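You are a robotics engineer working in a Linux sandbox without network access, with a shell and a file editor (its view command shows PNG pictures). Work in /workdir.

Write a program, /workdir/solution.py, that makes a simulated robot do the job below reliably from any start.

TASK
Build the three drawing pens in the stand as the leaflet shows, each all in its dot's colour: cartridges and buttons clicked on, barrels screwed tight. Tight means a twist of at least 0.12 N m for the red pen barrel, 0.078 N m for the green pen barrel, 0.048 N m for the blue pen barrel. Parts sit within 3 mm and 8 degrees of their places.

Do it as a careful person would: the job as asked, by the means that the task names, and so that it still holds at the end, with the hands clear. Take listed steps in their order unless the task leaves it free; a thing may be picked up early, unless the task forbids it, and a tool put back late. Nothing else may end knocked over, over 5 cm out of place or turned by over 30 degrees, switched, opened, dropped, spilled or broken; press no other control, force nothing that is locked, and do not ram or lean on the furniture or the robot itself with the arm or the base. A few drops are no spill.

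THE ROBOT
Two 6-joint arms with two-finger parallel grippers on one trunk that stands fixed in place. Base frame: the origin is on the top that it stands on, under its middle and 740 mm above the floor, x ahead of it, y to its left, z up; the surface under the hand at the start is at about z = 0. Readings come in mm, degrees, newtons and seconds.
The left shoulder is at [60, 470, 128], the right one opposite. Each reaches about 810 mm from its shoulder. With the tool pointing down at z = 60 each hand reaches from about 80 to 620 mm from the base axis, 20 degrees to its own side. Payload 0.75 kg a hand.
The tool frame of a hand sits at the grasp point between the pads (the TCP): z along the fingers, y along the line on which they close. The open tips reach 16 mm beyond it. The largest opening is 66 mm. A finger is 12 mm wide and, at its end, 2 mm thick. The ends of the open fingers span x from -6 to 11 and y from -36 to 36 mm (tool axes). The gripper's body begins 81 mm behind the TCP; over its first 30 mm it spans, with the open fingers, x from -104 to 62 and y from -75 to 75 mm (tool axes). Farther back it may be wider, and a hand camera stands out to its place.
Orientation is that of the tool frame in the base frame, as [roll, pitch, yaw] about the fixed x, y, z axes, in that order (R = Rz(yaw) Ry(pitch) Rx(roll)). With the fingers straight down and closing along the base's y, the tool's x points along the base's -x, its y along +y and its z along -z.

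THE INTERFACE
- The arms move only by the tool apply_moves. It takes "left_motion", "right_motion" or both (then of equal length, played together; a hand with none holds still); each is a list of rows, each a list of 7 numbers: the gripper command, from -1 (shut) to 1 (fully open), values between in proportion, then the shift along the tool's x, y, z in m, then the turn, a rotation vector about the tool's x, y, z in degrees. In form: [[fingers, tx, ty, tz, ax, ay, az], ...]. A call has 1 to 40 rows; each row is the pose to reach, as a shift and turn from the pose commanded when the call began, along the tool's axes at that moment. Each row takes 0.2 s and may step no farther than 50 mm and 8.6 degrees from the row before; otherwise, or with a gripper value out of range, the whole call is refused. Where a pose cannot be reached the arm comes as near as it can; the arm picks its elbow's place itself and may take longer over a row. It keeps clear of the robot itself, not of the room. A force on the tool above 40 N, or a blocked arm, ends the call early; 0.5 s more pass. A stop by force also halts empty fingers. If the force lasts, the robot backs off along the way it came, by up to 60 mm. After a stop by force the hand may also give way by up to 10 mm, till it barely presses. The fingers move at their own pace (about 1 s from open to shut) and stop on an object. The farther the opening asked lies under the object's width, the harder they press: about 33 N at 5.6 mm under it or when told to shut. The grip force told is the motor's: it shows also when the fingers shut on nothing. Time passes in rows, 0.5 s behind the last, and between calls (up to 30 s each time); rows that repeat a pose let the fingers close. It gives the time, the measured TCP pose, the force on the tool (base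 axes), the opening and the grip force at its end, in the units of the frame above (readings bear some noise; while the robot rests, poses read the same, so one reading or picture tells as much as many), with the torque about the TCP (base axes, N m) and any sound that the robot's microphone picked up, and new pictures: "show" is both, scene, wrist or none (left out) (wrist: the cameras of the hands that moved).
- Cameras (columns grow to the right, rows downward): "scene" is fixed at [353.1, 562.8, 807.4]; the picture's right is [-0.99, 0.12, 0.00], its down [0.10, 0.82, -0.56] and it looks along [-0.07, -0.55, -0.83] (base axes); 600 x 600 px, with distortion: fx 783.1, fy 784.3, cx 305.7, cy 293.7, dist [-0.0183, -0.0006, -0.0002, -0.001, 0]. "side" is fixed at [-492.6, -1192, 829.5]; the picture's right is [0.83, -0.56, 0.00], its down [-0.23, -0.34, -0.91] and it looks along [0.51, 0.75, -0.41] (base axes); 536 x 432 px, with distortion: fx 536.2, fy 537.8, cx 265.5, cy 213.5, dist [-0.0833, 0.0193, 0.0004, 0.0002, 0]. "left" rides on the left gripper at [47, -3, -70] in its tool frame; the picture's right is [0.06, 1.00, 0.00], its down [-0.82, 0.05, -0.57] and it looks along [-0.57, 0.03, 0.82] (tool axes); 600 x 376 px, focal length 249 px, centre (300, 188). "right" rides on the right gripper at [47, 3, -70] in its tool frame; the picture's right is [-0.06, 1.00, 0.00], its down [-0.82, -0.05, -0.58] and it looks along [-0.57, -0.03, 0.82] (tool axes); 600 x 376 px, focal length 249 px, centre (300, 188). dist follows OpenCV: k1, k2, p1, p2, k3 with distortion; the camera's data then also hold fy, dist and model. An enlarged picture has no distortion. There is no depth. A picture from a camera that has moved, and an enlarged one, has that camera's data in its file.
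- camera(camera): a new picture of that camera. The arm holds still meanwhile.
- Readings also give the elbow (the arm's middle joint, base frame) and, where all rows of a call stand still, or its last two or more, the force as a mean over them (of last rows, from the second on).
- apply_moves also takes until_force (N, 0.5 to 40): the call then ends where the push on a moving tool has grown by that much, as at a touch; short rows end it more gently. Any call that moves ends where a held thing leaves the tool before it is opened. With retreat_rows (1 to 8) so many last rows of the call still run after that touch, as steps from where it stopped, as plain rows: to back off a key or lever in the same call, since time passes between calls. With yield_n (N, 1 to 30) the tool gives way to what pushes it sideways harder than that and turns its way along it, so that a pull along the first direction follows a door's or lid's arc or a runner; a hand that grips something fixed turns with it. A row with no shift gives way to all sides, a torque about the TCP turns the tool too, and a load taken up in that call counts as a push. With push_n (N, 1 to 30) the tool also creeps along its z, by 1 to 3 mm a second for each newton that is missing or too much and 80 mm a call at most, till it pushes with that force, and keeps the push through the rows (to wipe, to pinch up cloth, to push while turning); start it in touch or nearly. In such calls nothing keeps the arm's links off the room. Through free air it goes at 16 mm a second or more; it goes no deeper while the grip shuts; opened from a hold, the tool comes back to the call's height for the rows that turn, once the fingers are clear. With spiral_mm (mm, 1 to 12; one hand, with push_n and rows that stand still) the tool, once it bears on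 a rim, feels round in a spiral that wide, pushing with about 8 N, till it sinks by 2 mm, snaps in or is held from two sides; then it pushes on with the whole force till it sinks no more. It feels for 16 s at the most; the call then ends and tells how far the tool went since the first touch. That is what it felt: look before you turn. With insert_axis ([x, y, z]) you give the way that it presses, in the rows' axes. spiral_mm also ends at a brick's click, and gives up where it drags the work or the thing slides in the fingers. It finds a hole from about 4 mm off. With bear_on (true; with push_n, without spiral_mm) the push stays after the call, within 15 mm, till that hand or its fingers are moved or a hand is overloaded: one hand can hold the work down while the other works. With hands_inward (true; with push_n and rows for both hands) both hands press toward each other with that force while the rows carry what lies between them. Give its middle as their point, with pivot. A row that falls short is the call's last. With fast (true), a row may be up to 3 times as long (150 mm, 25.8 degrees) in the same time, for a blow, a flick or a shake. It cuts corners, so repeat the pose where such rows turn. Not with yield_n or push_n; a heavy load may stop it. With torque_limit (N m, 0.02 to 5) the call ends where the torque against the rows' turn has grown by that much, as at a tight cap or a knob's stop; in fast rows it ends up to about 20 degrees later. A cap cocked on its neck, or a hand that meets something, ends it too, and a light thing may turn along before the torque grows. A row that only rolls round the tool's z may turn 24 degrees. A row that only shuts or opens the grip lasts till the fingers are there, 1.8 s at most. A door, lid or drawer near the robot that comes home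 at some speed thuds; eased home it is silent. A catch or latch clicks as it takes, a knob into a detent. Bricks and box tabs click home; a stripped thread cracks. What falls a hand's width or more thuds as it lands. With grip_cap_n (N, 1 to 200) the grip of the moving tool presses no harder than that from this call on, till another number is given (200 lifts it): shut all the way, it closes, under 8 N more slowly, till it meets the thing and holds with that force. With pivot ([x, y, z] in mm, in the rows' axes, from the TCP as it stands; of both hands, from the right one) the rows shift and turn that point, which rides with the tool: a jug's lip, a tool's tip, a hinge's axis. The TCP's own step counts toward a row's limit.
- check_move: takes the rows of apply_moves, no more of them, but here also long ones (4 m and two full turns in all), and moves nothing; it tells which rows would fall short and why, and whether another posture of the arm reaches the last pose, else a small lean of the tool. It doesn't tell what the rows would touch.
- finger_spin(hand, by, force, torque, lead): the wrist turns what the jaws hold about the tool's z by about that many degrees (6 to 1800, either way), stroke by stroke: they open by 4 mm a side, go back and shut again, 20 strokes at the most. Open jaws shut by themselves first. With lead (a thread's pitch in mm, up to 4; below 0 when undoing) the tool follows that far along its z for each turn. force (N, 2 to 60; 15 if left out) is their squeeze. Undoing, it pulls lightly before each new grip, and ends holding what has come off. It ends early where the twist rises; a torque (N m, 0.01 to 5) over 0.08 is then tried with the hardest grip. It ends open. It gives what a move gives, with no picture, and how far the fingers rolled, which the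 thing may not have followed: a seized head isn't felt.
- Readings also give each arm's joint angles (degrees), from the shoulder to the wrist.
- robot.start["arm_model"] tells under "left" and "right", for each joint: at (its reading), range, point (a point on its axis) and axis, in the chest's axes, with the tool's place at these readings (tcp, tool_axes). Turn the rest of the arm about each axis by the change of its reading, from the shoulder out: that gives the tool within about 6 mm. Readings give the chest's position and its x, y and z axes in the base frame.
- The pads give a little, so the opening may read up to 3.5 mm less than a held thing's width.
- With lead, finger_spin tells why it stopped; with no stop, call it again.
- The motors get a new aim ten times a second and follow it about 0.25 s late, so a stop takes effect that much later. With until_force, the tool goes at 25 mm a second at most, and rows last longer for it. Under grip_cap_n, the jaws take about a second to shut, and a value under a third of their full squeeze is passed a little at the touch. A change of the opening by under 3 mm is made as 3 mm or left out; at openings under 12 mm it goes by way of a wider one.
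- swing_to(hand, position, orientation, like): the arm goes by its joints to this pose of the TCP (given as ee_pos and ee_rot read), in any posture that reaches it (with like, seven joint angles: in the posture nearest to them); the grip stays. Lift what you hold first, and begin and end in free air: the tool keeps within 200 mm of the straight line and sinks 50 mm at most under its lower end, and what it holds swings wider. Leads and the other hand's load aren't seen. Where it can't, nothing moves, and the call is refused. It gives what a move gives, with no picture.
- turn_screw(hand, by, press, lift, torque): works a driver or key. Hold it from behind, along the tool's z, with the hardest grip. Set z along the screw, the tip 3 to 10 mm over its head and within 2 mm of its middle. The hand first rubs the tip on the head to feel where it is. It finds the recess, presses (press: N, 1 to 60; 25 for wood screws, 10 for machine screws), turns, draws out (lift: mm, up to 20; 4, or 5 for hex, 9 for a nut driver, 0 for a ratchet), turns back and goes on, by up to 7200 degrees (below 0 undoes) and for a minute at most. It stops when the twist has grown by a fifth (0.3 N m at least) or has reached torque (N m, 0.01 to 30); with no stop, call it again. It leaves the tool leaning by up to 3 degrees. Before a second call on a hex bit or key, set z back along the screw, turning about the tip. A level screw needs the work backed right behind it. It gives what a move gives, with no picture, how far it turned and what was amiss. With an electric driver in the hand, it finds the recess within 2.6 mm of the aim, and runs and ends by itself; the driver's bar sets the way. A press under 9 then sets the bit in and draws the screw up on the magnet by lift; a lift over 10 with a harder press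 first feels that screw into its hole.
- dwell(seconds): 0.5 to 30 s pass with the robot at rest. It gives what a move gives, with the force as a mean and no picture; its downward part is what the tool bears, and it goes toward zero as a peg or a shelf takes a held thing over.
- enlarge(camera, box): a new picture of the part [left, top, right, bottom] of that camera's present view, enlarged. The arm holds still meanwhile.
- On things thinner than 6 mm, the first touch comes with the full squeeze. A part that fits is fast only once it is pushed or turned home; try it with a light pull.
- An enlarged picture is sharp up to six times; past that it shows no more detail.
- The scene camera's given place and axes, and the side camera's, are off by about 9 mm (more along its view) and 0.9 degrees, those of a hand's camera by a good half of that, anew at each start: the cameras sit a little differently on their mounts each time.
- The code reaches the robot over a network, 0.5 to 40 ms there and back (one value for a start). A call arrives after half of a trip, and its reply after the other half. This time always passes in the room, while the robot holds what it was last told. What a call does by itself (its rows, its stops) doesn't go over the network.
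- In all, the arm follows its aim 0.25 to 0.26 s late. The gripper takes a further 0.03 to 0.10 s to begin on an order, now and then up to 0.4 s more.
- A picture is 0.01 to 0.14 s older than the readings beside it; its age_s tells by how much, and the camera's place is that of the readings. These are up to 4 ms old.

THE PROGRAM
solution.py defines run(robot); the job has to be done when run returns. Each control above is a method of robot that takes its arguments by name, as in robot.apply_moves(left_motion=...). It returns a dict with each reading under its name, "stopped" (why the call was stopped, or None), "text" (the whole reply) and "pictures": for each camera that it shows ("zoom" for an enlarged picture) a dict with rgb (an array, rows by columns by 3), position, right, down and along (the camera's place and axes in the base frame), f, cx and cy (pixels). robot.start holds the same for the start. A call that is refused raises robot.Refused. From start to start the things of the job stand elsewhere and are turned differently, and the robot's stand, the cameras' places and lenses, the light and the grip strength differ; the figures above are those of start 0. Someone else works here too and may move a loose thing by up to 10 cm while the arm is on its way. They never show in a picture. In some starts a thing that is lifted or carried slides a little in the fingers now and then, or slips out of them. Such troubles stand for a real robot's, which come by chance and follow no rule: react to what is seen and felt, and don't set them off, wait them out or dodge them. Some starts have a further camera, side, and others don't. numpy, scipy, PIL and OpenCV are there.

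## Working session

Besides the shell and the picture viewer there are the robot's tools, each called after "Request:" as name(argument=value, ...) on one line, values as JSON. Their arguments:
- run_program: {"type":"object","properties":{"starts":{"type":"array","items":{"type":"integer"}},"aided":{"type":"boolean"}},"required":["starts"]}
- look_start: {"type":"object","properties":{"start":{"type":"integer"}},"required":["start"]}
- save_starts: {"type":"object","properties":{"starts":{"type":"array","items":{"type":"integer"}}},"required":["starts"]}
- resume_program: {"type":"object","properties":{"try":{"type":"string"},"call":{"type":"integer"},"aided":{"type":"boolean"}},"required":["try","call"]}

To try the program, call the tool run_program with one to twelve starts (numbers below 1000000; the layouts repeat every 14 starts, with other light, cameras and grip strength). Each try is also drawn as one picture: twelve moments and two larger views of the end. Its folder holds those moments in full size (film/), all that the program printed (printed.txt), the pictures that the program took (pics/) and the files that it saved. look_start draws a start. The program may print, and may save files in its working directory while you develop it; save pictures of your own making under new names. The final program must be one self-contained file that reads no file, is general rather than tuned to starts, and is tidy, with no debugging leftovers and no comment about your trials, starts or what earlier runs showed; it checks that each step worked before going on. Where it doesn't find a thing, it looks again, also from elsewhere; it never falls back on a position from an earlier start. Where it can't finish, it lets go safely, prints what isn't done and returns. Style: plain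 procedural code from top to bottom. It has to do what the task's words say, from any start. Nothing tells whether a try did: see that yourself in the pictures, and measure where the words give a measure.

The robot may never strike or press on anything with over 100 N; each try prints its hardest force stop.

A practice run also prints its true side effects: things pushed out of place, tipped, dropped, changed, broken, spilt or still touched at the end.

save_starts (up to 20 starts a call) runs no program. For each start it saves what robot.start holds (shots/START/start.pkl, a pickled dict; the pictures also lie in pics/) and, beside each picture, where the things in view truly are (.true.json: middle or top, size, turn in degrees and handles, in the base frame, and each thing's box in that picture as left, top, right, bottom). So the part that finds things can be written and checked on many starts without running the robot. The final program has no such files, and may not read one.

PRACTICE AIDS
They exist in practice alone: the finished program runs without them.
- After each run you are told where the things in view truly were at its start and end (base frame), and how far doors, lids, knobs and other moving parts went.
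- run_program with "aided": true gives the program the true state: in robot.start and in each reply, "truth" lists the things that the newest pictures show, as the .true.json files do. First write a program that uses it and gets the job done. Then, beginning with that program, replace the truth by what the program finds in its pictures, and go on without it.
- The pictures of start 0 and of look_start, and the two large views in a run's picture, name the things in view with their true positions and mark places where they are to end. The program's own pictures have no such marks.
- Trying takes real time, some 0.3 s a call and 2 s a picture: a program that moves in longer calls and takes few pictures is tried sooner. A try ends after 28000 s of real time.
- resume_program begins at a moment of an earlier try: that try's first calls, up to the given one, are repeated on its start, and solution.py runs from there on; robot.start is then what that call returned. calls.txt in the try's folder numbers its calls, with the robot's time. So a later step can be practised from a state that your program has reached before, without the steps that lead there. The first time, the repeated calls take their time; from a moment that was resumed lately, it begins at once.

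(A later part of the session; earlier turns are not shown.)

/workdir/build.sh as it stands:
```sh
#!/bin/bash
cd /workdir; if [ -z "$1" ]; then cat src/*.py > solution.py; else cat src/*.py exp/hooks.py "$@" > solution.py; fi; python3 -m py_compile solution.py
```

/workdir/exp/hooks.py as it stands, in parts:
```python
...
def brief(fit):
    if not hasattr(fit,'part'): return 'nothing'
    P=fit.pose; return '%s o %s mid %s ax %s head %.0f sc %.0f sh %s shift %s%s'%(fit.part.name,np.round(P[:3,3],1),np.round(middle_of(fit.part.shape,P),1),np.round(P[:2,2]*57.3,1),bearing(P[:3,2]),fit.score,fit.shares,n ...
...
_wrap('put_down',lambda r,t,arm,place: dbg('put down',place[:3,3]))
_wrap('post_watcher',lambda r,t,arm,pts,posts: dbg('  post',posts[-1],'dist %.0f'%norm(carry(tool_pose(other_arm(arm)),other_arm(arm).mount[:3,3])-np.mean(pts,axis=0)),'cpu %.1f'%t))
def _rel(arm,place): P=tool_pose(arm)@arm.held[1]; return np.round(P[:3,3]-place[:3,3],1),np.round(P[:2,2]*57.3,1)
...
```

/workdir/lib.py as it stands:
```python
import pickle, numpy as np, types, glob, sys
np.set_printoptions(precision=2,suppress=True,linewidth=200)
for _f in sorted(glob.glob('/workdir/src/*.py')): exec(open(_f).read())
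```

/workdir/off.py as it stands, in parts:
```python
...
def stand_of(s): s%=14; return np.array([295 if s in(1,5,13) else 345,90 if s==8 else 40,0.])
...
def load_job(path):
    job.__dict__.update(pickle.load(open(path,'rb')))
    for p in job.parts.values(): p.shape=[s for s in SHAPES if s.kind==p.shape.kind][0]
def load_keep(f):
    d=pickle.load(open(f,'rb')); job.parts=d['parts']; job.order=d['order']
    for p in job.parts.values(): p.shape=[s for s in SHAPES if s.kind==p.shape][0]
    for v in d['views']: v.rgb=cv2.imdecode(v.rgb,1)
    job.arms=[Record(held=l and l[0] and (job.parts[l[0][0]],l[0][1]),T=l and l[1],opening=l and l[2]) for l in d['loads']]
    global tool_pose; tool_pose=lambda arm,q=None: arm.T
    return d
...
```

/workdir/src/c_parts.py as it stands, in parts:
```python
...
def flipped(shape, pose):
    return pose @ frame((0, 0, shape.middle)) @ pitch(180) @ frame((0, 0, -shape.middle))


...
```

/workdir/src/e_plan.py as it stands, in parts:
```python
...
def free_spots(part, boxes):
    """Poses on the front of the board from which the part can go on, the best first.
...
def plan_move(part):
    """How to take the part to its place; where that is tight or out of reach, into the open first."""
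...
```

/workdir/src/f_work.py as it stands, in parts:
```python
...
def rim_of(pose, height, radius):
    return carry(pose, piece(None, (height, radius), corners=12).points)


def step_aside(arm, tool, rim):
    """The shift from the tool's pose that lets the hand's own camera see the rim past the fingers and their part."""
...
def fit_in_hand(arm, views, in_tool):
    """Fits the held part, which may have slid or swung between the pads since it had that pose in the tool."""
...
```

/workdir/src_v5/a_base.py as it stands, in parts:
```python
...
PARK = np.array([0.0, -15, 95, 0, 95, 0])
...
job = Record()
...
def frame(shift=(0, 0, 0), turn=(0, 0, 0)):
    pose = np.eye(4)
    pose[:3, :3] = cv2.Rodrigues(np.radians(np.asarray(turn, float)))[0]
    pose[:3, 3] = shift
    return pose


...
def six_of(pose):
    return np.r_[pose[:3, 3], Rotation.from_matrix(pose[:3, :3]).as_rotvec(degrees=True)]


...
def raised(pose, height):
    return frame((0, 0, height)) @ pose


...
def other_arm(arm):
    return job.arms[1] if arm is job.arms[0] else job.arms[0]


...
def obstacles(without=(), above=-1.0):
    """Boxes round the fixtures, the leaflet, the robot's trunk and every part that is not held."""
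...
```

Request:
run_program(starts=[138,139,30011,140,141,142,143,144,145,146,147,148], aided=true)

```text
start 138: the program ran to its end; ended at 1432 s after 579 calls; force stops 0; side effects: none; picture: runs/050_start138/film.png
truly, at the start (base frame, mm): red nib unit middle [490.0, 245.0, 20.0], turned 179.0 degrees; green nib unit middle [439.0, 18.0, 20.0], turned -167.0 degrees; blue nib unit middle [272.0, 64.0, 20.0], turned -41.0 degrees; red ink cartridge middle [395.0, 210.0, 40.0], turned -90.0 degrees; red pen barrel middle [395.0, -130.0, 55.0], turned -90.0 degrees; red end button middle [447.0, -295.0, 20.0], turned -47.0 degrees; green ink cartridge middle [395.0, 320.0, 40.0], turned -90.0 degrees; green pen barrel middle [395.0, -185.0, 55.0], turned -90.0 degrees; green end button middle [439.0, 108.0, 20.0], turned 3.0 degrees; blue ink cartridge middle [395.0, 265.0, 40.0], turned -90.0 degrees; blue pen barrel middle [395.0, -240.0, 55.0], turned -90.0 degrees; blue end button middle [477.0, -200.0, 20.0], turned 103.0 degrees; pen stand middle [345.0, 40.0, 30.0], turned -90.0 degrees; pen parts board middle [345.0, 40.0, 19.0], turned -90.0 degrees
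truly, at the end (base frame, mm): red nib unit middle [229.0, 90.0, 20.0], turned 40.0 degrees; green nib unit middle [229.0, 43.0, 20.0], turned 40.0 degrees; blue nib unit middle [254.0, -11.0, 20.0], turned 20.0 degrees; red ink cartridge middle [395.0, 210.0, 40.0], turned -90.0 degrees; red pen barrel middle [395.0, -130.0, 55.0], turned -90.0 degrees; red end button middle [447.0, -295.0, 20.0], turned -47.0 degrees; green ink cartridge middle [395.0, 320.0, 40.0], turned -90.0 degrees; green pen barrel middle [395.0, -185.0, 55.0], turned -90.0 degrees; green end button middle [439.0, 108.0, 20.0], turned 3.0 degrees; blue ink cartridge middle [395.0, 265.0, 40.0], turned -90.0 degrees; blue pen barrel middle [395.0, -240.0, 55.0], turned -90.0 degrees; blue end button middle [477.0, -200.0, 20.0], turned 103.0 degrees
<lambda>() takes 5 positional arguments but 6 were given
<lambda>() takes 5 positional arguments but 6 were given
<lambda>() takes 5 positional arguments but 6 were given
<lambda>() takes 5 positional arguments but 6 were given
<lambda>() takes 5 positional arguments but 6 were given
<lambda>() takes 5 positional arguments but 6 were given
<lambda>() takes 5 positional arguments but 6 were given
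<lambda>() takes 5 positional arguments but 6 were given
<lambda>() takes 5 positional arguments but 6 were given
<lambda>() takes 5 positional arguments but 6 were given
<lambda>() takes 5 positional arguments but 6 were given
<lambda>() takes 5 positional arguments but 6 were given
<lambda>() takes 5 positional arguments but 6 were given
<lambda>() takes 5 positional arguments but 6 were given
<lambda>() takes 5 positional arguments but 6 were given
Not built in: red nib unit, green nib unit, blue nib unit, red cartridge, green cartridge, blue cartridge, red barrel, green barrel, blue barrel, red button, green button, blue button

start 139: the program ran to its end; ended at 1461 s after 604 calls; force stops 0; side effects: none; picture: runs/050_start139/film.png
truly, at the start (base frame, mm): red nib unit middle [377.0, 169.0, 20.0], turned -31.0 degrees; green nib unit middle [278.0, -96.0, 20.0], turned -131.0 degrees; blue nib unit middle [205.0, 300.0, 20.0], turned 123.0 degrees; red ink cartridge middle [345.0, 210.0, 40.0], turned -90.0 degrees; red pen barrel middle [345.0, -130.0, 55.0], turned -90.0 degrees; red end button middle [147.0, -249.0, 20.0], turned 15.0 degrees; green ink cartridge middle [345.0, 320.0, 40.0], turned -90.0 degrees; green pen barrel middle [345.0, -185.0, 55.0], turned -90.0 degrees; green end button middle [403.0, -122.0, 20.0], turned -43.0 degrees; blue ink cartridge middle [345.0, 265.0, 40.0], turned -90.0 degrees; blue pen barrel middle [345.0, -240.0, 55.0], turned -90.0 degrees; blue end button middle [250.0, -283.0, 20.0], turned -65.0 degrees
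truly, at the end (base frame, mm): red nib unit middle [207.0, -214.0, 20.0], turned -149.0 degrees; green nib unit middle [173.0, 44.0, 20.0], turned 30.0 degrees; blue nib unit middle [173.0, -7.0, 20.0], turned 141.0 degrees; red ink cartridge middle [345.0, 210.0, 40.0], turned -90.0 degrees; red pen barrel middle [345.0, -130.0, 55.0], turned -90.0 degrees; red end button middle [147.0, -249.0, 20.0], turned 15.0 degrees; green ink cartridge middle [345.0, 320.0, 40.0], turned -90.0 degrees; green pen barrel middle [345.0, -185.0, 55.0], turned -90.0 degrees; green end button middle [403.0, -122.0, 20.0], turned -42.0 degrees; blue ink cartridge middle [345.0, 265.0, 40.0], turned -90.0 degrees; blue pen barrel middle [345.0, -240.0, 55.0], turned -90.0 degrees; blue end button middle [250.0, -283.0, 20.0], turned -65.0 degrees
<lambda>() takes 5 positional arguments but 6 were given
<lambda>() takes 5 positional arguments but 6 were given
<lambda>() takes 5 positional arguments but 6 were given
<lambda>() takes 5 positional arguments but 6 were given
<lambda>() takes 5 positional arguments but 6 were given
<lambda>() takes 5 positional arguments but 6 were given
<lambda>() takes 5 positional arguments but 6 were given
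<lambda>() takes 5 positional arguments but 6 were given
<lambda>() takes 5 positional arguments but 6 were given
<lambda>() takes 5 positional arguments but 6 were given
<lambda>() takes 5 positional arguments but 6 were given
<lambda>() takes 5 positional arguments but 6 were given
<lambda>() takes 5 positional arguments but 6 were given
<lambda>() takes 5 positional arguments but 6 were given
<lambda>() takes 5 positional arguments but 6 were given
Not built in: red nib unit, green nib unit, blue nib unit, red cartridge, green cartridge, blue cartridge, red barrel, green barrel, blue barrel, red button, green button, blue button

start 30011: the program ran to its end; ended at 1341 s after 567 calls; force stops 0; side effects: none; picture: runs/050_start30011/film.png
truly, at the start (base frame, mm): red nib unit middle [472.0, 93.0, 20.0], turned -20.0 degrees; green nib unit middle [410.0, 145.0, 20.0], turned -59.0 degrees; blue nib unit middle [256.0, 78.0, 20.0], turned 162.0 degrees; red ink cartridge middle [395.0, 210.0, 40.0], turned -90.0 degrees; red pen barrel middle [395.0, -130.0, 55.0], turned -90.0 degrees; red end button middle [385.0, -296.0, 20.0], turned 77.0 degrees; green ink cartridge middle [395.0, 320.0, 40.0], turned -90.0 degrees; green pen barrel middle [395.0, -185.0, 55.0], turned -90.0 degrees; green end button middle [284.0, -101.0, 20.0], turned 83.0 degrees; blue ink cartridge middle [395.0, 265.0, 40.0], turned -90.0 degrees; blue pen barrel middle [395.0, -240.0, 55.0], turned -90.0 degrees; blue end button middle [257.0, -228.0, 20.0], turned 161.0 degrees; pen stand middle [345.0, 40.0, 30.0], turned -90.0 degrees; pen parts board middle [345.0, 40.0, 19.0], turned -90.0 degrees; drawing pen set leaflet middle [614.0, 9.0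, 133.0], turned -89.0 degrees
truly, at the end (base frame, mm): red nib unit middle [229.0, 90.0, 20.0], turned 40.0 degrees; green nib unit middle [227.0, 42.0, 20.0], turned 39.0 degrees; blue nib unit middle [253.0, -10.0, 20.0], turned 0.0 degrees; red ink cartridge middle [395.0, 210.0, 40.0], turned -90.0 degrees; red pen barrel middle [395.0, -130.0, 55.0], turned -90.0 degrees; red end button middle [385.0, -296.0, 20.0], turned 77.0 degrees; green ink cartridge middle [395.0, 320.0, 40.0], turned -90.0 degrees; green pen barrel middle [395.0, -185.0, 55.0], turned -90.0 degrees; green end button middle [284.0, -101.0, 20.0], turned 83.0 degrees; blue ink cartridge middle [395.0, 265.0, 40.0], turned -90.0 degrees; blue pen barrel middle [395.0, -240.0, 55.0], turned -90.0 degrees; blue end button middle [257.0, -228.0, 20.0], turned 162.0 degrees
<lambda>() takes 5 positional arguments but 6 were given
<lambda>() takes 5 positional arguments but 6 were given
<lambda>() takes 5 positional arguments but 6 were given
<lambda>() takes 5 positional arguments but 6 were given
<lambda>() takes 5 positional arguments but 6 were given
<lambda>() takes 5 positional arguments but 6 were given
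<lambda>() takes 5 positional arguments but 6 were given
<lambda>() takes 5 positional arguments but 6 were given
<lambda>() takes 5 positional arguments but 6 were given
<lambda>() takes 5 positional arguments but 6 were given
<lambda>() takes 5 positional arguments but 6 were given
<lambda>() takes 5 positional arguments but 6 were given
<lambda>() takes 5 positional arguments but 6 were given
<lambda>() takes 5 positional arguments but 6 were given
<lambda>() takes 5 positional arguments but 6 were given
Not built in: red nib unit, green nib unit, blue nib unit, red cartridge, green cartridge, blue cartridge, red barrel, green barrel, blue barrel, red button, green button, blue button

start 140: the program ran to its end; ended at 1475 s after 584 calls; force stops 0; side effects: none; picture: runs/050_start140/film.png
truly, at the start (base frame, mm): red nib unit middle [450.0, 75.0, 20.0], turned 11.0 degrees; green nib unit middle [465.0, 19.0, 20.0], turned 137.0 degrees; blue nib unit middle [239.0, 184.0, 20.0], turned 83.0 degrees; red ink cartridge middle [395.0, 210.0, 40.0], turned -90.0 degrees; red pen barrel middle [395.0, -130.0, 55.0], turned -90.0 degrees; red end button middle [470.0, -221.0, 20.0], turned 113.0 degrees; green ink cartridge middle [395.0, 320.0, 40.0], turned -90.0 degrees; green pen barrel middle [395.0, -185.0, 55.0], turned -90.0 degrees; green end button middle [395.0, -101.0, 20.0], turned 107.0 degrees; blue ink cartridge middle [395.0, 265.0, 40.0], turned -90.0 degrees; blue pen barrel middle [395.0, -240.0, 55.0], turned -90.0 degrees; blue end button middle [432.0, -294.0, 20.0], turned 47.0 degrees; pen stand middle [345.0, 40.0, 30.0], turned -90.0 degrees; pen parts board middle [345.0, 40.0, 19.0], turned -90.0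 degrees; drawing pen set leaflet middle [610.0, 40.0, 133.0], turned -90.0 degrees
truly, at the end (base frame, mm): red nib unit middle [231.0, 93.0, 20.0], turned 40.0 degrees; green nib unit middle [228.0, 42.0, 20.0], turned 40.0 degrees; blue nib unit middle [253.0, -8.0, 20.0], turned 19.0 degrees; red ink cartridge middle [395.0, 210.0, 40.0], turned -90.0 degrees; red pen barrel middle [395.0, -130.0, 55.0], turned -90.0 degrees; red end button middle [470.0, -221.0, 20.0], turned 113.0 degrees; green ink cartridge middle [395.0, 320.0, 40.0], turned -90.0 degrees; green pen barrel middle [395.0, -185.0, 55.0], turned -90.0 degrees; green end button middle [395.0, -101.0, 20.0], turned 107.0 degrees; blue ink cartridge middle [395.0, 265.0, 40.0], turned -90.0 degrees; blue pen barrel middle [395.0, -240.0, 55.0], turned -90.0 degrees; blue end button middle [432.0, -294.0, 20.0], turned 47.0 degrees
<lambda>() takes 5 positional arguments but 6 were given
<lambda>() takes 5 positional arguments but 6 were given
<lambda>() takes 5 positional arguments but 6 were given
<lambda>() takes 5 positional arguments but 6 were given
<lambda>() takes 5 positional arguments but 6 were given
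<lambda>() takes 5 positional arguments but 6 were given
<lambda>() takes 5 positional arguments but 6 were given
<lambda>() takes 5 positional arguments but 6 were given
<lambda>() takes 5 positional arguments but 6 were given
<lambda>() takes 5 positional arguments but 6 were given
<lambda>() takes 5 positional arguments but 6 were given
<lambda>() takes 5 positional arguments but 6 were given
<lambda>() takes 5 positional arguments but 6 were given
<lambda>() takes 5 positional arguments but 6 were given
<lambda>() takes 5 positional arguments but 6 were given
Not built in: red nib unit, green nib unit, blue nib unit, red cartridge, green cartridge, blue cartridge, red barrel, green barrel, blue barrel, red button, green button, blue button

start 141: the program ran to its end; ended at 1483 s after 597 calls; force stops 0; side effects: none; picture: runs/050_start141/film.png
truly, at the start (base frame, mm): red nib unit middle [389.0, 254.0, 20.0], turned -163.0 degrees; green nib unit middle [424.0, 36.0, 20.0], turned -122.0 degrees; blue nib unit middle [337.0, 396.0, 8.0], turned -124.0 degrees; red ink cartridge middle [345.0, 210.0, 40.0], turned -90.0 degrees; red pen barrel middle [345.0, -130.0, 55.0], turned -90.0 degrees; red end button middle [387.0, -243.0, 20.0], turned 93.0 degrees; green ink cartridge middle [345.0, 320.0, 40.0], turned -90.0 degrees; green pen barrel middle [345.0, -185.0, 55.0], turned -90.0 degrees; green end button middle [366.0, -34.0, 20.0], turned 45.0 degrees; blue ink cartridge middle [345.0, 265.0, 40.0], turned -90.0 degrees; blue pen barrel middle [345.0, -240.0, 55.0], turned -90.0 degrees; blue end button middle [205.0, -112.0, 20.0], turned 12.0 degrees; pen stand middle [295.0, 40.0, 30.0], turned -90.0 degrees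; pen parts board middle [295.0, 40.0, 19.0], turned -90.0 degrees
truly, at the end (base frame, mm): red nib unit middle [174.0, 94.0, 20.0], turned 120.0 degrees; green nib unit middle [199.0, 194.0, 20.0], turned 100.0 degrees; blue nib unit middle [174.0, -15.0, 20.0], turned 150.0 degrees; red ink cartridge middle [345.0, 210.0, 40.0], turned -90.0 degrees; red pen barrel middle [345.0, -130.0, 55.0], turned -90.0 degrees; red end button middle [387.0, -243.0, 20.0], turned 94.0 degrees; green ink cartridge middle [345.0, 320.0, 40.0], turned -90.0 degrees; green pen barrel middle [345.0, -185.0, 55.0], turned -90.0 degrees; green end button middle [366.0, -34.0, 20.0], turned 45.0 degrees; blue ink cartridge middle [345.0, 265.0, 40.0], turned -90.0 degrees; blue pen barrel middle [345.0, -240.0, 55.0], turned -90.0 degrees; blue end button middle [205.0, -112.0, 20.0], turned 12.0 degrees
<lambda>() takes 5 positional arguments but 6 were given
<lambda>() takes 5 positional arguments but 6 were given
<lambda>() takes 5 positional arguments but 6 were given
<lambda>() takes 5 positional arguments but 6 were given
<lambda>() takes 5 positional arguments but 6 were given
<lambda>() takes 5 positional arguments but 6 were given
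<lambda>() takes 5 positional arguments but 6 were given
<lambda>() takes 5 positional arguments but 6 were given
<lambda>() takes 5 positional arguments but 6 were given
<lambda>() takes 5 positional arguments but 6 were given
<lambda>() takes 5 positional arguments but 6 were given
<lambda>() takes 5 positional arguments but 6 were given
<lambda>() takes 5 positional arguments but 6 were given
<lambda>() takes 5 positional arguments but 6 were given
<lambda>() takes 5 positional arguments but 6 were given
Not built in: red nib unit, green nib unit, blue nib unit, red cartridge, green cartridge, blue cartridge, red barrel, green barrel, blue barrel, red button, green button, blue button

start 142: the program ran to its end; ended at 1426 s after 598 calls; force stops 0; side effects: none; picture: runs/050_start142/film.png
truly, at the start (base frame, mm): red nib unit middle [432.0, 145.0, 20.0], turned -61.0 degrees; green nib unit middle [444.0, -8.0, 20.0], turned -52.0 degrees; blue nib unit middle [358.0, 292.0, 20.0], turned -102.0 degrees; red ink cartridge middle [395.0, 210.0, 40.0], turned -90.0 degrees; red pen barrel middle [395.0, -130.0, 55.0], turned -90.0 degrees; red end button middle [438.0, -284.0, 20.0], turned -98.0 degrees; green ink cartridge middle [395.0, 320.0, 40.0], turned -90.0 degrees; green pen barrel middle [395.0, -185.0, 55.0], turned -90.0 degrees; green end button middle [448.0, -54.0, 20.0], turned -60.0 degrees; blue ink cartridge middle [395.0, 265.0, 40.0], turned -90.0 degrees; blue pen barrel middle [395.0, -240.0, 55.0], turned -90.0 degrees; blue end button middle [349.0, -242.0, 20.0], turned -50.0 degrees; pen stand middle [345.0, 40.0, 30.0], turned -90.0 degrees; pen parts board middle [345.0, 40.0, 19.0], turned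 -90.0 degrees
truly, at the end (base frame, mm): red nib unit middle [230.0, 92.0, 20.0], turned 40.0 degrees; green nib unit middle [255.0, 40.0, 20.0], turned 20.0 degrees; blue nib unit middle [253.0, -9.0, 20.0], turned 20.0 degrees; red ink cartridge middle [395.0, 210.0, 40.0], turned -90.0 degrees; red pen barrel middle [395.0, -130.0, 55.0], turned -90.0 degrees; red end button middle [438.0, -284.0, 20.0], turned -98.0 degrees; green ink cartridge middle [395.0, 320.0, 40.0], turned -90.0 degrees; green pen barrel middle [395.0, -185.0, 55.0], turned -90.0 degrees; green end button middle [448.0, -54.0, 20.0], turned -60.0 degrees; blue ink cartridge middle [395.0, 265.0, 40.0], turned -90.0 degrees; blue pen barrel middle [395.0, -240.0, 55.0], turned -90.0 degrees; blue end button middle [349.0, -242.0, 20.0], turned -50.0 degrees
<lambda>() takes 5 positional arguments but 6 were given
<lambda>() takes 5 positional arguments but 6 were given
<lambda>() takes 5 positional arguments but 6 were given
<lambda>() takes 5 positional arguments but 6 were given
<lambda>() takes 5 positional arguments but 6 were given
<lambda>() takes 5 positional arguments but 6 were given
<lambda>() takes 5 positional arguments but 6 were given
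<lambda>() takes 5 positional arguments but 6 were given
<lambda>() takes 5 positional arguments but 6 were given
<lambda>() takes 5 positional arguments but 6 were given
<lambda>() takes 5 positional arguments but 6 were given
<lambda>() takes 5 positional arguments but 6 were given
<lambda>() takes 5 positional arguments but 6 were given
<lambda>() takes 5 positional arguments but 6 were given
<lambda>() takes 5 positional arguments but 6 were given
Not built in: red nib unit, green nib unit, blue nib unit, red cartridge, green cartridge, blue cartridge, red barrel, green barrel, blue barrel, red button, green button, blue button

start 143: the program ran to its end; ended at 1392 s after 571 calls; force stops 0; side effects: none; picture: runs/050_start143/film.png
truly, at the start (base frame, mm): red nib unit middle [416.0, 100.0, 20.0], turned 135.0 degrees; green nib unit middle [339.0, 174.0, 20.0], turned 11.0 degrees; blue nib unit middle [222.0, 320.0, 20.0], turned 57.0 degrees; red ink cartridge middle [395.0, 210.0, 40.0], turned -90.0 degrees; red pen barrel middle [395.0, -130.0, 55.0], turned -90.0 degrees; red end button middle [413.0, -286.0, 20.0], turned 52.0 degrees; green ink cartridge middle [395.0, 320.0, 40.0], turned -90.0 degrees; green pen barrel middle [395.0, -185.0, 55.0], turned -90.0 degrees; green end button middle [337.0, -171.0, 20.0], turned -13.0 degrees; blue ink cartridge middle [395.0, 265.0, 40.0], turned -90.0 degrees; blue pen barrel middle [395.0, -240.0, 55.0], turned -90.0 degrees; blue end button middle [237.0, -260.0, 20.0], turned -31.0 degrees
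truly, at the end (base frame, mm): red nib unit middle [227.0, 92.0, 20.0], turned 40.0 degrees; green nib unit middle [227.0, 41.0, 20.0], turned -50.0 degrees; blue nib unit middle [254.0, -4.0, 20.0], turned -70.0 degrees; red ink cartridge middle [395.0, 210.0, 40.0], turned -90.0 degrees; red pen barrel middle [395.0, -130.0, 55.0], turned -90.0 degrees; red end button middle [413.0, -286.0, 20.0], turned 52.0 degrees; green ink cartridge middle [395.0, 320.0, 40.0], turned -90.0 degrees; green pen barrel middle [395.0, -185.0, 55.0], turned -90.0 degrees; green end button middle [337.0, -171.0, 20.0], turned -13.0 degrees; blue ink cartridge middle [395.0, 265.0, 40.0], turned -90.0 degrees; blue pen barrel middle [395.0, -240.0, 55.0], turned -90.0 degrees; blue end button middle [237.0, -260.0, 20.0], turned -31.0 degrees
<lambda>() takes 5 positional arguments but 6 were given
<lambda>() takes 5 positional arguments but 6 were given
<lambda>() takes 5 positional arguments but 6 were given
<lambda>() takes 5 positional arguments but 6 were given
<lambda>() takes 5 positional arguments but 6 were given
<lambda>() takes 5 positional arguments but 6 were given
<lambda>() takes 5 positional arguments but 6 were given
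<lambda>() takes 5 positional arguments but 6 were given
<lambda>() takes 5 positional arguments but 6 were given
<lambda>() takes 5 positional arguments but 6 were given
<lambda>() takes 5 positional arguments but 6 were given
<lambda>() takes 5 positional arguments but 6 were given
<lambda>() takes 5 positional arguments but 6 were given
<lambda>() takes 5 positional arguments but 6 were given
<lambda>() takes 5 positional arguments but 6 were given
Not built in: red nib unit, green nib unit, blue nib unit, red cartridge, green cartridge, blue cartridge, red barrel, green barrel, blue barrel, red button, green button, blue button

start 144: the program ran to its end; ended at 1374 s after 601 calls; force stops 0; side effects: none; picture: runs/050_start144/film.png
truly, at the start (base frame, mm): red nib unit middle [350.0, 223.0, 20.0], turned -5.0 degrees; green nib unit middle [424.0, 237.0, 20.0], turned -105.0 degrees; blue nib unit middle [363.0, 330.0, 20.0], turned 47.0 degrees; red ink cartridge middle [395.0, 210.0, 40.0], turned -90.0 degrees; red pen barrel middle [395.0, -130.0, 55.0], turned -90.0 degrees; red end button middle [236.0, -217.0, 20.0], turned 10.0 degrees; green ink cartridge middle [395.0, 320.0, 40.0], turned -90.0 degrees; green pen barrel middle [395.0, -185.0, 55.0], turned -90.0 degrees; green end button middle [412.0, 71.0, 20.0], turned 78.0 degrees; blue ink cartridge middle [395.0, 265.0, 40.0], turned -90.0 degrees; blue pen barrel middle [395.0, -240.0, 55.0], turned -90.0 degrees; blue end button middle [412.0, -289.0, 20.0], turned 96.0 degrees
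truly, at the end (base frame, mm): red nib unit middle [228.0, 93.0, 20.0], turned -50.0 degrees; green nib unit middle [226.0, 45.0, 20.0], turned -49.0 degrees; blue nib unit middle [254.0, -8.0, 20.0], turned 110.0 degrees; red ink cartridge middle [395.0, 210.0, 40.0], turned -90.0 degrees; red pen barrel middle [395.0, -130.0, 55.0], turned -90.0 degrees; red end button middle [236.0, -217.0, 20.0], turned 10.0 degrees; green ink cartridge middle [395.0, 320.0, 40.0], turned -90.0 degrees; green pen barrel middle [395.0, -185.0, 55.0], turned -90.0 degrees; green end button middle [412.0, 71.0, 20.0], turned 78.0 degrees; blue ink cartridge middle [395.0, 265.0, 40.0], turned -90.0 degrees; blue pen barrel middle [395.0, -240.0, 55.0], turned -90.0 degrees; blue end button middle [412.0, -289.0, 20.0], turned 96.0 degrees
<lambda>() takes 5 positional arguments but 6 were given
<lambda>() takes 5 positional arguments but 6 were given
<lambda>() takes 5 positional arguments but 6 were given
<lambda>() takes 5 positional arguments but 6 were given
<lambda>() takes 5 positional arguments but 6 were given
<lambda>() takes 5 positional arguments but 6 were given
<lambda>() takes 5 positional arguments but 6 were given
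<lambda>() takes 5 positional arguments but 6 were given
<lambda>() takes 5 positional arguments but 6 were given
<lambda>() takes 5 positional arguments but 6 were given
<lambda>() takes 5 positional arguments but 6 were given
<lambda>() takes 5 positional arguments but 6 were given
<lambda>() takes 5 positional arguments but 6 were given
<lambda>() takes 5 positional arguments but 6 were given
<lambda>() takes 5 positional arguments but 6 were given
Not built in: red nib unit, green nib unit, blue nib unit, red cartridge, green cartridge, blue cartridge, red barrel, green barrel, blue barrel, red button, green button, blue button

start 145: the program ran to its end; ended at 1379 s after 576 calls; force stops 0; side effects: none; picture: runs/050_start145/film.png
truly, at the start (base frame, mm): red nib unit middle [388.0, 34.0, 20.0], turned -1.0 degrees; green nib unit middle [286.0, 217.0, 20.0], turned -142.0 degrees; blue nib unit middle [233.0, 356.0, 20.0], turned 148.0 degrees; red ink cartridge middle [345.0, 210.0, 40.0], turned -90.0 degrees; red pen barrel middle [345.0, -130.0, 55.0], turned -90.0 degrees; red end button middle [430.0, -255.0, 20.0], turned -173.0 degrees; green ink cartridge middle [345.0, 320.0, 40.0], turned -90.0 degrees; green pen barrel middle [345.0, -185.0, 55.0], turned -90.0 degrees; green end button middle [294.0, 166.0, 20.0], turned -116.0 degrees; blue ink cartridge middle [345.0, 265.0, 40.0], turned -90.0 degrees; blue pen barrel middle [345.0, -240.0, 55.0], turned -90.0 degrees; blue end button middle [397.0, -198.0, 20.0], turned -90.0 degrees
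truly, at the end (base frame, mm): red nib unit middle [177.0, 87.0, 20.0], turned -61.0 degrees; green nib unit middle [198.0, 146.0, 20.0], turned 100.0 degrees; blue nib unit middle [175.0, -14.0, 20.0], turned -120.0 degrees; red ink cartridge middle [345.0, 210.0, 40.0], turned -90.0 degrees; red pen barrel middle [345.0, -130.0, 55.0], turned -90.0 degrees; red end button middle [430.0, -255.0, 20.0], turned -173.0 degrees; green ink cartridge middle [345.0, 320.0, 40.0], turned -90.0 degrees; green pen barrel middle [345.0, -185.0, 55.0], turned -90.0 degrees; green end button middle [294.0, 166.0, 20.0], turned -116.0 degrees; blue ink cartridge middle [345.0, 265.0, 40.0], turned -90.0 degrees; blue pen barrel middle [345.0, -240.0, 55.0], turned -90.0 degrees; blue end button middle [397.0, -198.0, 20.0], turned -90.0 degrees
<lambda>() takes 5 positional arguments but 6 were given
<lambda>() takes 5 positional arguments but 6 were given
<lambda>() takes 5 positional arguments but 6 were given
<lambda>() takes 5 positional arguments but 6 were given
<lambda>() takes 5 positional arguments but 6 were given
<lambda>() takes 5 positional arguments but 6 were given
<lambda>() takes 5 positional arguments but 6 were given
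<lambda>() takes 5 positional arguments but 6 were given
<lambda>() takes 5 positional arguments but 6 were given
<lambda>() takes 5 positional arguments but 6 were given
<lambda>() takes 5 positional arguments but 6 were given
<lambda>() takes 5 positional arguments but 6 were given
<lambda>() takes 5 positional arguments but 6 were given
<lambda>() takes 5 positional arguments but 6 were given
<lambda>() takes 5 positional arguments but 6 were given
Not built in: red nib unit, green nib unit, blue nib unit, red cartridge, green cartridge, blue cartridge, red barrel, green barrel, blue barrel, red button, green button, blue button

start 146: the program ran to its end; ended at 1353 s after 581 calls; force stops 0; side effects: none; picture: runs/050_start146/film.png
truly, at the start (base frame, mm): red nib unit middle [369.0, 179.0, 20.0], turned -32.0 degrees; green nib unit middle [305.0, 162.0, 26.0], turned 60.0 degrees; blue nib unit middle [218.0, 338.0, 20.0], turned -47.0 degrees; red ink cartridge middle [395.0, 210.0, 40.0], turned -90.0 degrees; red pen barrel middle [395.0, -130.0, 55.0], turned -90.0 degrees; red end button middle [422.0, -197.0, 20.0], turned -174.0 degrees; green ink cartridge middle [395.0, 320.0, 40.0], turned -90.0 degrees; green pen barrel middle [395.0, -185.0, 55.0], turned -90.0 degrees; green end button middle [464.0, -16.0, 20.0], turned 88.0 degrees; blue ink cartridge middle [395.0, 265.0, 40.0], turned -90.0 degrees; blue pen barrel middle [395.0, -240.0, 55.0], turned -90.0 degrees; blue end button middle [197.0, -26.0, 20.0], turned 155.0 degrees; pen stand middle [345.0, 40.0, 30.0], turned -90.0 degrees
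truly, at the end (base frame, mm): red nib unit middle [228.0, 93.0, 20.0], turned 40.0 degrees; green nib unit middle [255.0, 41.0, 20.0], turned 40.0 degrees; blue nib unit middle [255.0, -9.0, 20.0], turned 20.0 degrees; red ink cartridge middle [395.0, 210.0, 40.0], turned -90.0 degrees; red pen barrel middle [395.0, -130.0, 55.0], turned -90.0 degrees; red end button middle [422.0, -197.0, 20.0], turned -174.0 degrees; green ink cartridge middle [395.0, 320.0, 40.0], turned -90.0 degrees; green pen barrel middle [395.0, -185.0, 55.0], turned -90.0 degrees; green end button middle [464.0, -16.0, 20.0], turned 88.0 degrees; blue ink cartridge middle [395.0, 265.0, 40.0], turned -90.0 degrees; blue pen barrel middle [395.0, -240.0, 55.0], turned -90.0 degrees; blue end button middle [197.0, -26.0, 20.0], turned 155.0 degrees
<lambda>() takes 5 positional arguments but 6 were given
<lambda>() takes 5 positional arguments but 6 were given
<lambda>() takes 5 positional arguments but 6 were given
<lambda>() takes 5 positional arguments but 6 were given
<lambda>() takes 5 positional arguments but 6 were given
<lambda>() takes 5 positional arguments but 6 were given
<lambda>() takes 5 positional arguments but 6 were given
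<lambda>() takes 5 positional arguments but 6 were given
<lambda>() takes 5 positional arguments but 6 were given
<lambda>() takes 5 positional arguments but 6 were given
<lambda>() takes 5 positional arguments but 6 were given
<lambda>() takes 5 positional arguments but 6 were given
<lambda>() takes 5 positional arguments but 6 were given
<lambda>() takes 5 positional arguments but 6 were given
<lambda>() takes 5 positional arguments but 6 were given
Not built in: red nib unit, green nib unit, blue nib unit, red cartridge, green cartridge, blue cartridge, red barrel, green barrel, blue barrel, red button, green button, blue button

start 147: the program ran to its end; ended at 1390 s after 584 calls; force stops 0; side effects: none; picture: runs/050_start147/film.png
truly, at the start (base frame, mm): red nib unit middle [369.0, 263.0, 20.0], turned 113.0 degrees; green nib unit middle [357.0, 168.0, 20.0], turned -49.0 degrees; blue nib unit middle [222.0, 343.0, 20.0], turned -82.0 degrees; red ink cartridge middle [395.0, 210.0, 40.0], turned -90.0 degrees; red pen barrel middle [395.0, -130.0, 55.0], turned -90.0 degrees; red end button middle [206.0, -113.0, 20.0], turned 179.0 degrees; green ink cartridge middle [395.0, 320.0, 40.0], turned -90.0 degrees; green pen barrel middle [395.0, -185.0, 55.0], turned -90.0 degrees; green end button middle [436.0, 90.0, 20.0], turned -30.0 degrees; blue ink cartridge middle [395.0, 265.0, 40.0], turned -90.0 degrees; blue pen barrel middle [395.0, -240.0, 55.0], turned -90.0 degrees; blue end button middle [202.0, -160.0, 20.0], turned -157.0 degrees; pen stand middle [345.0, 40.0, 30.0], turned -90.0 degrees
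truly, at the end (base frame, mm): red nib unit middle [229.0, 91.0, 20.0], turned -50.0 degrees; green nib unit middle [227.0, 42.0, 20.0], turned 39.0 degrees; blue nib unit middle [256.0, -12.0, 20.0], turned 90.0 degrees; red ink cartridge middle [395.0, 210.0, 40.0], turned -90.0 degrees; red pen barrel middle [395.0, -130.0, 55.0], turned -90.0 degrees; red end button middle [206.0, -113.0, 20.0], turned 179.0 degrees; green ink cartridge middle [395.0, 320.0, 40.0], turned -90.0 degrees; green pen barrel middle [395.0, -185.0, 55.0], turned -90.0 degrees; green end button middle [436.0, 90.0, 20.0], turned -29.0 degrees; blue ink cartridge middle [395.0, 265.0, 40.0], turned -90.0 degrees; blue pen barrel middle [395.0, -240.0, 55.0], turned -90.0 degrees; blue end button middle [202.0, -160.0, 20.0], turned -156.0 degrees
<lambda>() takes 5 positional arguments but 6 were given
<lambda>() takes 5 positional arguments but 6 were given
<lambda>() takes 5 positional arguments but 6 were given
<lambda>() takes 5 positional arguments but 6 were given
<lambda>() takes 5 positional arguments but 6 were given
<lambda>() takes 5 positional arguments but 6 were given
<lambda>() takes 5 positional arguments but 6 were given
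<lambda>() takes 5 positional arguments but 6 were given
<lambda>() takes 5 positional arguments but 6 were given
<lambda>() takes 5 positional arguments but 6 were given
<lambda>() takes 5 positional arguments but 6 were given
<lambda>() takes 5 positional arguments but 6 were given
<lambda>() takes 5 positional arguments but 6 were given
<lambda>() takes 5 positional arguments but 6 were given
<lambda>() takes 5 positional arguments but 6 were given
Not built in: red nib unit, green nib unit, blue nib unit, red cartridge, green cartridge, blue cartridge, red barrel, green barrel, blue barrel, red button, green button, blue button

start 148: the program ran to its end; ended at 1450 s after 654 calls; force stops 0; side effects: none; picture: runs/050_start148/film.png
truly, at the start (base frame, mm): red nib unit middle [277.0, 109.0, 20.0], turned -87.0 degrees; green nib unit middle [461.0, 297.0, 20.0], turned -40.0 degrees; blue nib unit middle [196.0, 372.0, 20.0], turned -17.0 degrees; red ink cartridge middle [395.0, 260.0, 40.0], turned -90.0 degrees; red pen barrel middle [395.0, -80.0, 55.0], turned -90.0 degrees; red end button middle [209.0, -150.0, 20.0], turned 63.0 degrees; green ink cartridge middle [395.0, 370.0, 40.0], turned -90.0 degrees; green pen barrel middle [395.0, -135.0, 55.0], turned -90.0 degrees; green end button middle [493.0, 122.0, 20.0], turned 89.0 degrees; blue ink cartridge middle [395.0, 315.0, 40.0], turned -90.0 degrees; blue pen barrel middle [395.0, -190.0, 55.0], turned -90.0 degrees; blue end button middle [365.0, -264.0, 7.0], turned 179.0 degrees; pen stand middle [345.0, 90.0, 30.0], turned -90.0 degrees; pen parts board middle [345.0, 90.0, 19.0], turned -90.0 degrees
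truly, at the end (base frame, mm): red nib unit middle [228.0, 142.0, 20.0], turned 130.0 degrees; green nib unit middle [252.0, 95.0, 20.0], turned 110.0 degrees; blue nib unit middle [254.0, 42.0, 20.0], turned 40.0 degrees; red ink cartridge middle [395.0, 260.0, 40.0], turned -90.0 degrees; red pen barrel middle [395.0, -80.0, 55.0], turned -90.0 degrees; red end button middle [209.0, -150.0, 20.0], turned 63.0 degrees; green ink cartridge middle [395.0, 370.0, 40.0], turned -90.0 degrees; green pen barrel middle [395.0, -135.0, 55.0], turned -90.0 degrees; green end button middle [493.0, 122.0, 20.0], turned 89.0 degrees; blue ink cartridge middle [395.0, 315.0, 40.0], turned -90.0 degrees; blue pen barrel middle [395.0, -190.0, 55.0], turned -90.0 degrees; blue end button middle [365.0, -264.0, 7.0], turned 179.0 degrees
<lambda>() takes 5 positional arguments but 6 were given
<lambda>() takes 5 positional arguments but 6 were given
<lambda>() takes 5 positional arguments but 6 were given
<lambda>() takes 5 positional arguments but 6 were given
<lambda>() takes 5 positional arguments but 6 were given
<lambda>() takes 5 positional arguments but 6 were given
<lambda>() takes 5 positional arguments but 6 were given
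<lambda>() takes 5 positional arguments but 6 were given
<lambda>() takes 5 positional arguments but 6 were given
<lambda>() takes 5 positional arguments but 6 were given
<lambda>() takes 5 positional arguments but 6 were given
<lambda>() takes 5 positional arguments but 6 were given
<lambda>() takes 5 positional arguments but 6 were given
<lambda>() takes 5 positional arguments but 6 were given
<lambda>() takes 5 positional arguments but 6 were given
Not built in: red nib unit, green nib unit, blue nib unit, red cartridge, green cartridge, blue cartridge, red barrel, green barrel, blue barrel, red button, green button, blue button
```

```bash
cd /workdir; sed -i "s/_wrap('post_watcher',lambda r,t,arm,pts,posts:/_wrap('post_watcher',lambda r,t,arm,pts,posts,onward=():/" exp/hooks.py; grep -c "onward" exp/hooks.py; grep -h "aside\|INJECT\|FLIPPED" runs/050_start14[0-2]/log.txt | cut -c1-150 | head -20; grep -h "EXCEPTION" -A12 runs/050_start*/log.txt | grep -E "Error" | sort | uniq -c; grep -h SETBACK runs/050_start*/log.txt | sed 's/^[^S]*//' | sort | uniq -c
cat > tmp_u.py <<'E'
exec(open('/workdir/off.py').read())
f=sorted(glob.glob('/workdir/runs/046_start30011/k0392_hand.pkl'))[0]
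d=load_keep(f); arm=job.arms[d['arm']]; part,in_tool=arm.held
for pose in (in_tool,flipped(part.shape,in_tool)): print(brief(fit_in_hand(arm,d['views'],pose)))
E
python3 tmp_u.py
cat > tmp_u.py <<'E'
exec(open('/workdir/off.py').read())
load_job('/workdir/runs/046_start30011/state_0370.pkl')
for p in job.parts.values(): p.refused_at=None
part=job.parts['red','barrel']; plan=plan_move(part); arm=plan.arm; arm.held=(part,inv(plan.grip)); part.pose=None; arm.opening=13.3
other_arm(arm).q=PARK
sh=part.shape; place=plan.place; tool=raised(place,sh.lead_in+16)@plan.grip
rim=np.vstack([rim_of(place, sh.entry + h, 4.8) for h in (0.5,-5)])
t=time.time(); print(six_of(step_aside(arm,tool,rim)),time.time()-t)
print(len(free_spots(part,obstacles())))
E
python3 tmp_u.py; ./build.sh exp/full.py exp/flips.py
```

```text
1
[107 t374] INJECT {('green', 'barrel'), ('green', 'nib unit'), ('red', 'button'), ('green', 'cartridge')} {'red'}
[132 t414]   aside [0. 0.] 0 cpu 0.00
[149 t455] FLIPPED belief green nib unit
[152 t459] FLIPPED belief green nib unit
[161 t476]   aside [0. 0.] 0 cpu 0.00
[189 t544]   aside [0. 0.] 0 cpu 0.00
[223 t626]   aside [0. 0.] 0 cpu 0.00
[274 t727]   aside [0. 0.] 0 cpu 0.00
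[303 t790]   aside [0. 0.] 0 cpu 0.00
[337 t870]   aside [0. 0.] 0 cpu 0.00
[362 t928]   aside [0. 0.] 0 cpu 0.00
[395 t1008]   aside [0. 0.] 0 cpu 0.00
[425 t1080]   aside [0. 0.] 0 cpu 0.00
[452 t1142]   aside [0. 0.] 0 cpu 0.00
[477 t1206]   aside [0. 0.] 0 cpu 0.00
[506 t1280]   aside [0. 0.] 0 cpu 0.00
[533 t1344]   aside [0. 0.] 0 cpu 0.00
[564 t1420]   aside [0. 0.] 0 cpu 0.00
[85 t286] INJECT {('green', 'cartridge'), ('red', 'barrel'), ('green', 'button'), ('blue', 'nib unit')} {'red'}
[115 t328]   aside [0. 0.] 0 cpu 0.00
[17.15  5.1   0.    0.    0.    0.  ] 0.025507211685180664
206Traceback (most recent call last):
  File "/workdir/tmp_u.py", line 4, in <module>
    for pose in (in_tool,flipped(part.shape,in_tool)): print(brief(fit_in_hand(arm,d['views'],pose)))
                                                                   ~~~~~~~~~~~^^^^^^^^^^^^^^^^^^^^^
  File "<string>", line 171, in fit_in_hand
  File "<string>", line 162, in fit_part
  File "<string>", line 256, in obstacles
AttributeError: 'types.SimpleNamespace' object has no attribute 'stand'
```

```bash
cd /workdir; cat > tmp_u.py <<'E'
exec(open('/workdir/off.py').read())
f=sorted(glob.glob('/workdir/runs/046_start30011/k0392_hand.pkl'))[0]
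d=load_keep(f); job.stand=frame(stand_of(30011)); arm=job.arms[d['arm']]; part,in_tool=arm.held
for pose in (in_tool,flipped(part.shape,in_tool)): print(brief(fit_in_hand(arm,d['views'],pose)))
E
python3 tmp_u.py; grep -n "fit_in_hand\|post_watcher(" src/*.py exp/hooks.py | cut -c1-170
```

```text
red barrel mid [  9.6  62.2 173.7] head -114 tilt 0 score 228 share 0.94
red barrel mid [  9.5  62.2 173.7] head 57 tilt 179 score 112 share 0.76
src/f_work.py:96:def post_watcher(arm, points, posts, onward=()):
src/f_work.py:162:def fit_in_hand(arm, views, in_tool):
src/f_work.py:202:    fit, turned = (fit_in_hand(arm, pictures[0], pose) for pose in (in_tool, flipped(part.shape, in_tool)))
src/f_work.py:293:            post_watcher(arm, np.vstack(end + [mouth]), posts, [hover()])
src/f_work.py:347:        post_watcher(arm, corners_of(part.shape, part.pose), [])
src/f_work.py:386:        post_watcher(plan.arm, corners_of(part.shape, part.pose), [])
src/f_work.py:483:    post_watcher(arm, rim_of(seat_of(part), 2, 8.0), [])
src/f_work.py:501:    post_watcher(arm, corners_of(BUTTON, button.pose), [])
exp/hooks.py:65:_wrap('fit_resting',_rest); _wrap('fit_in_pen',_pen); _wrap('fit_in_hand',_hand)
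```

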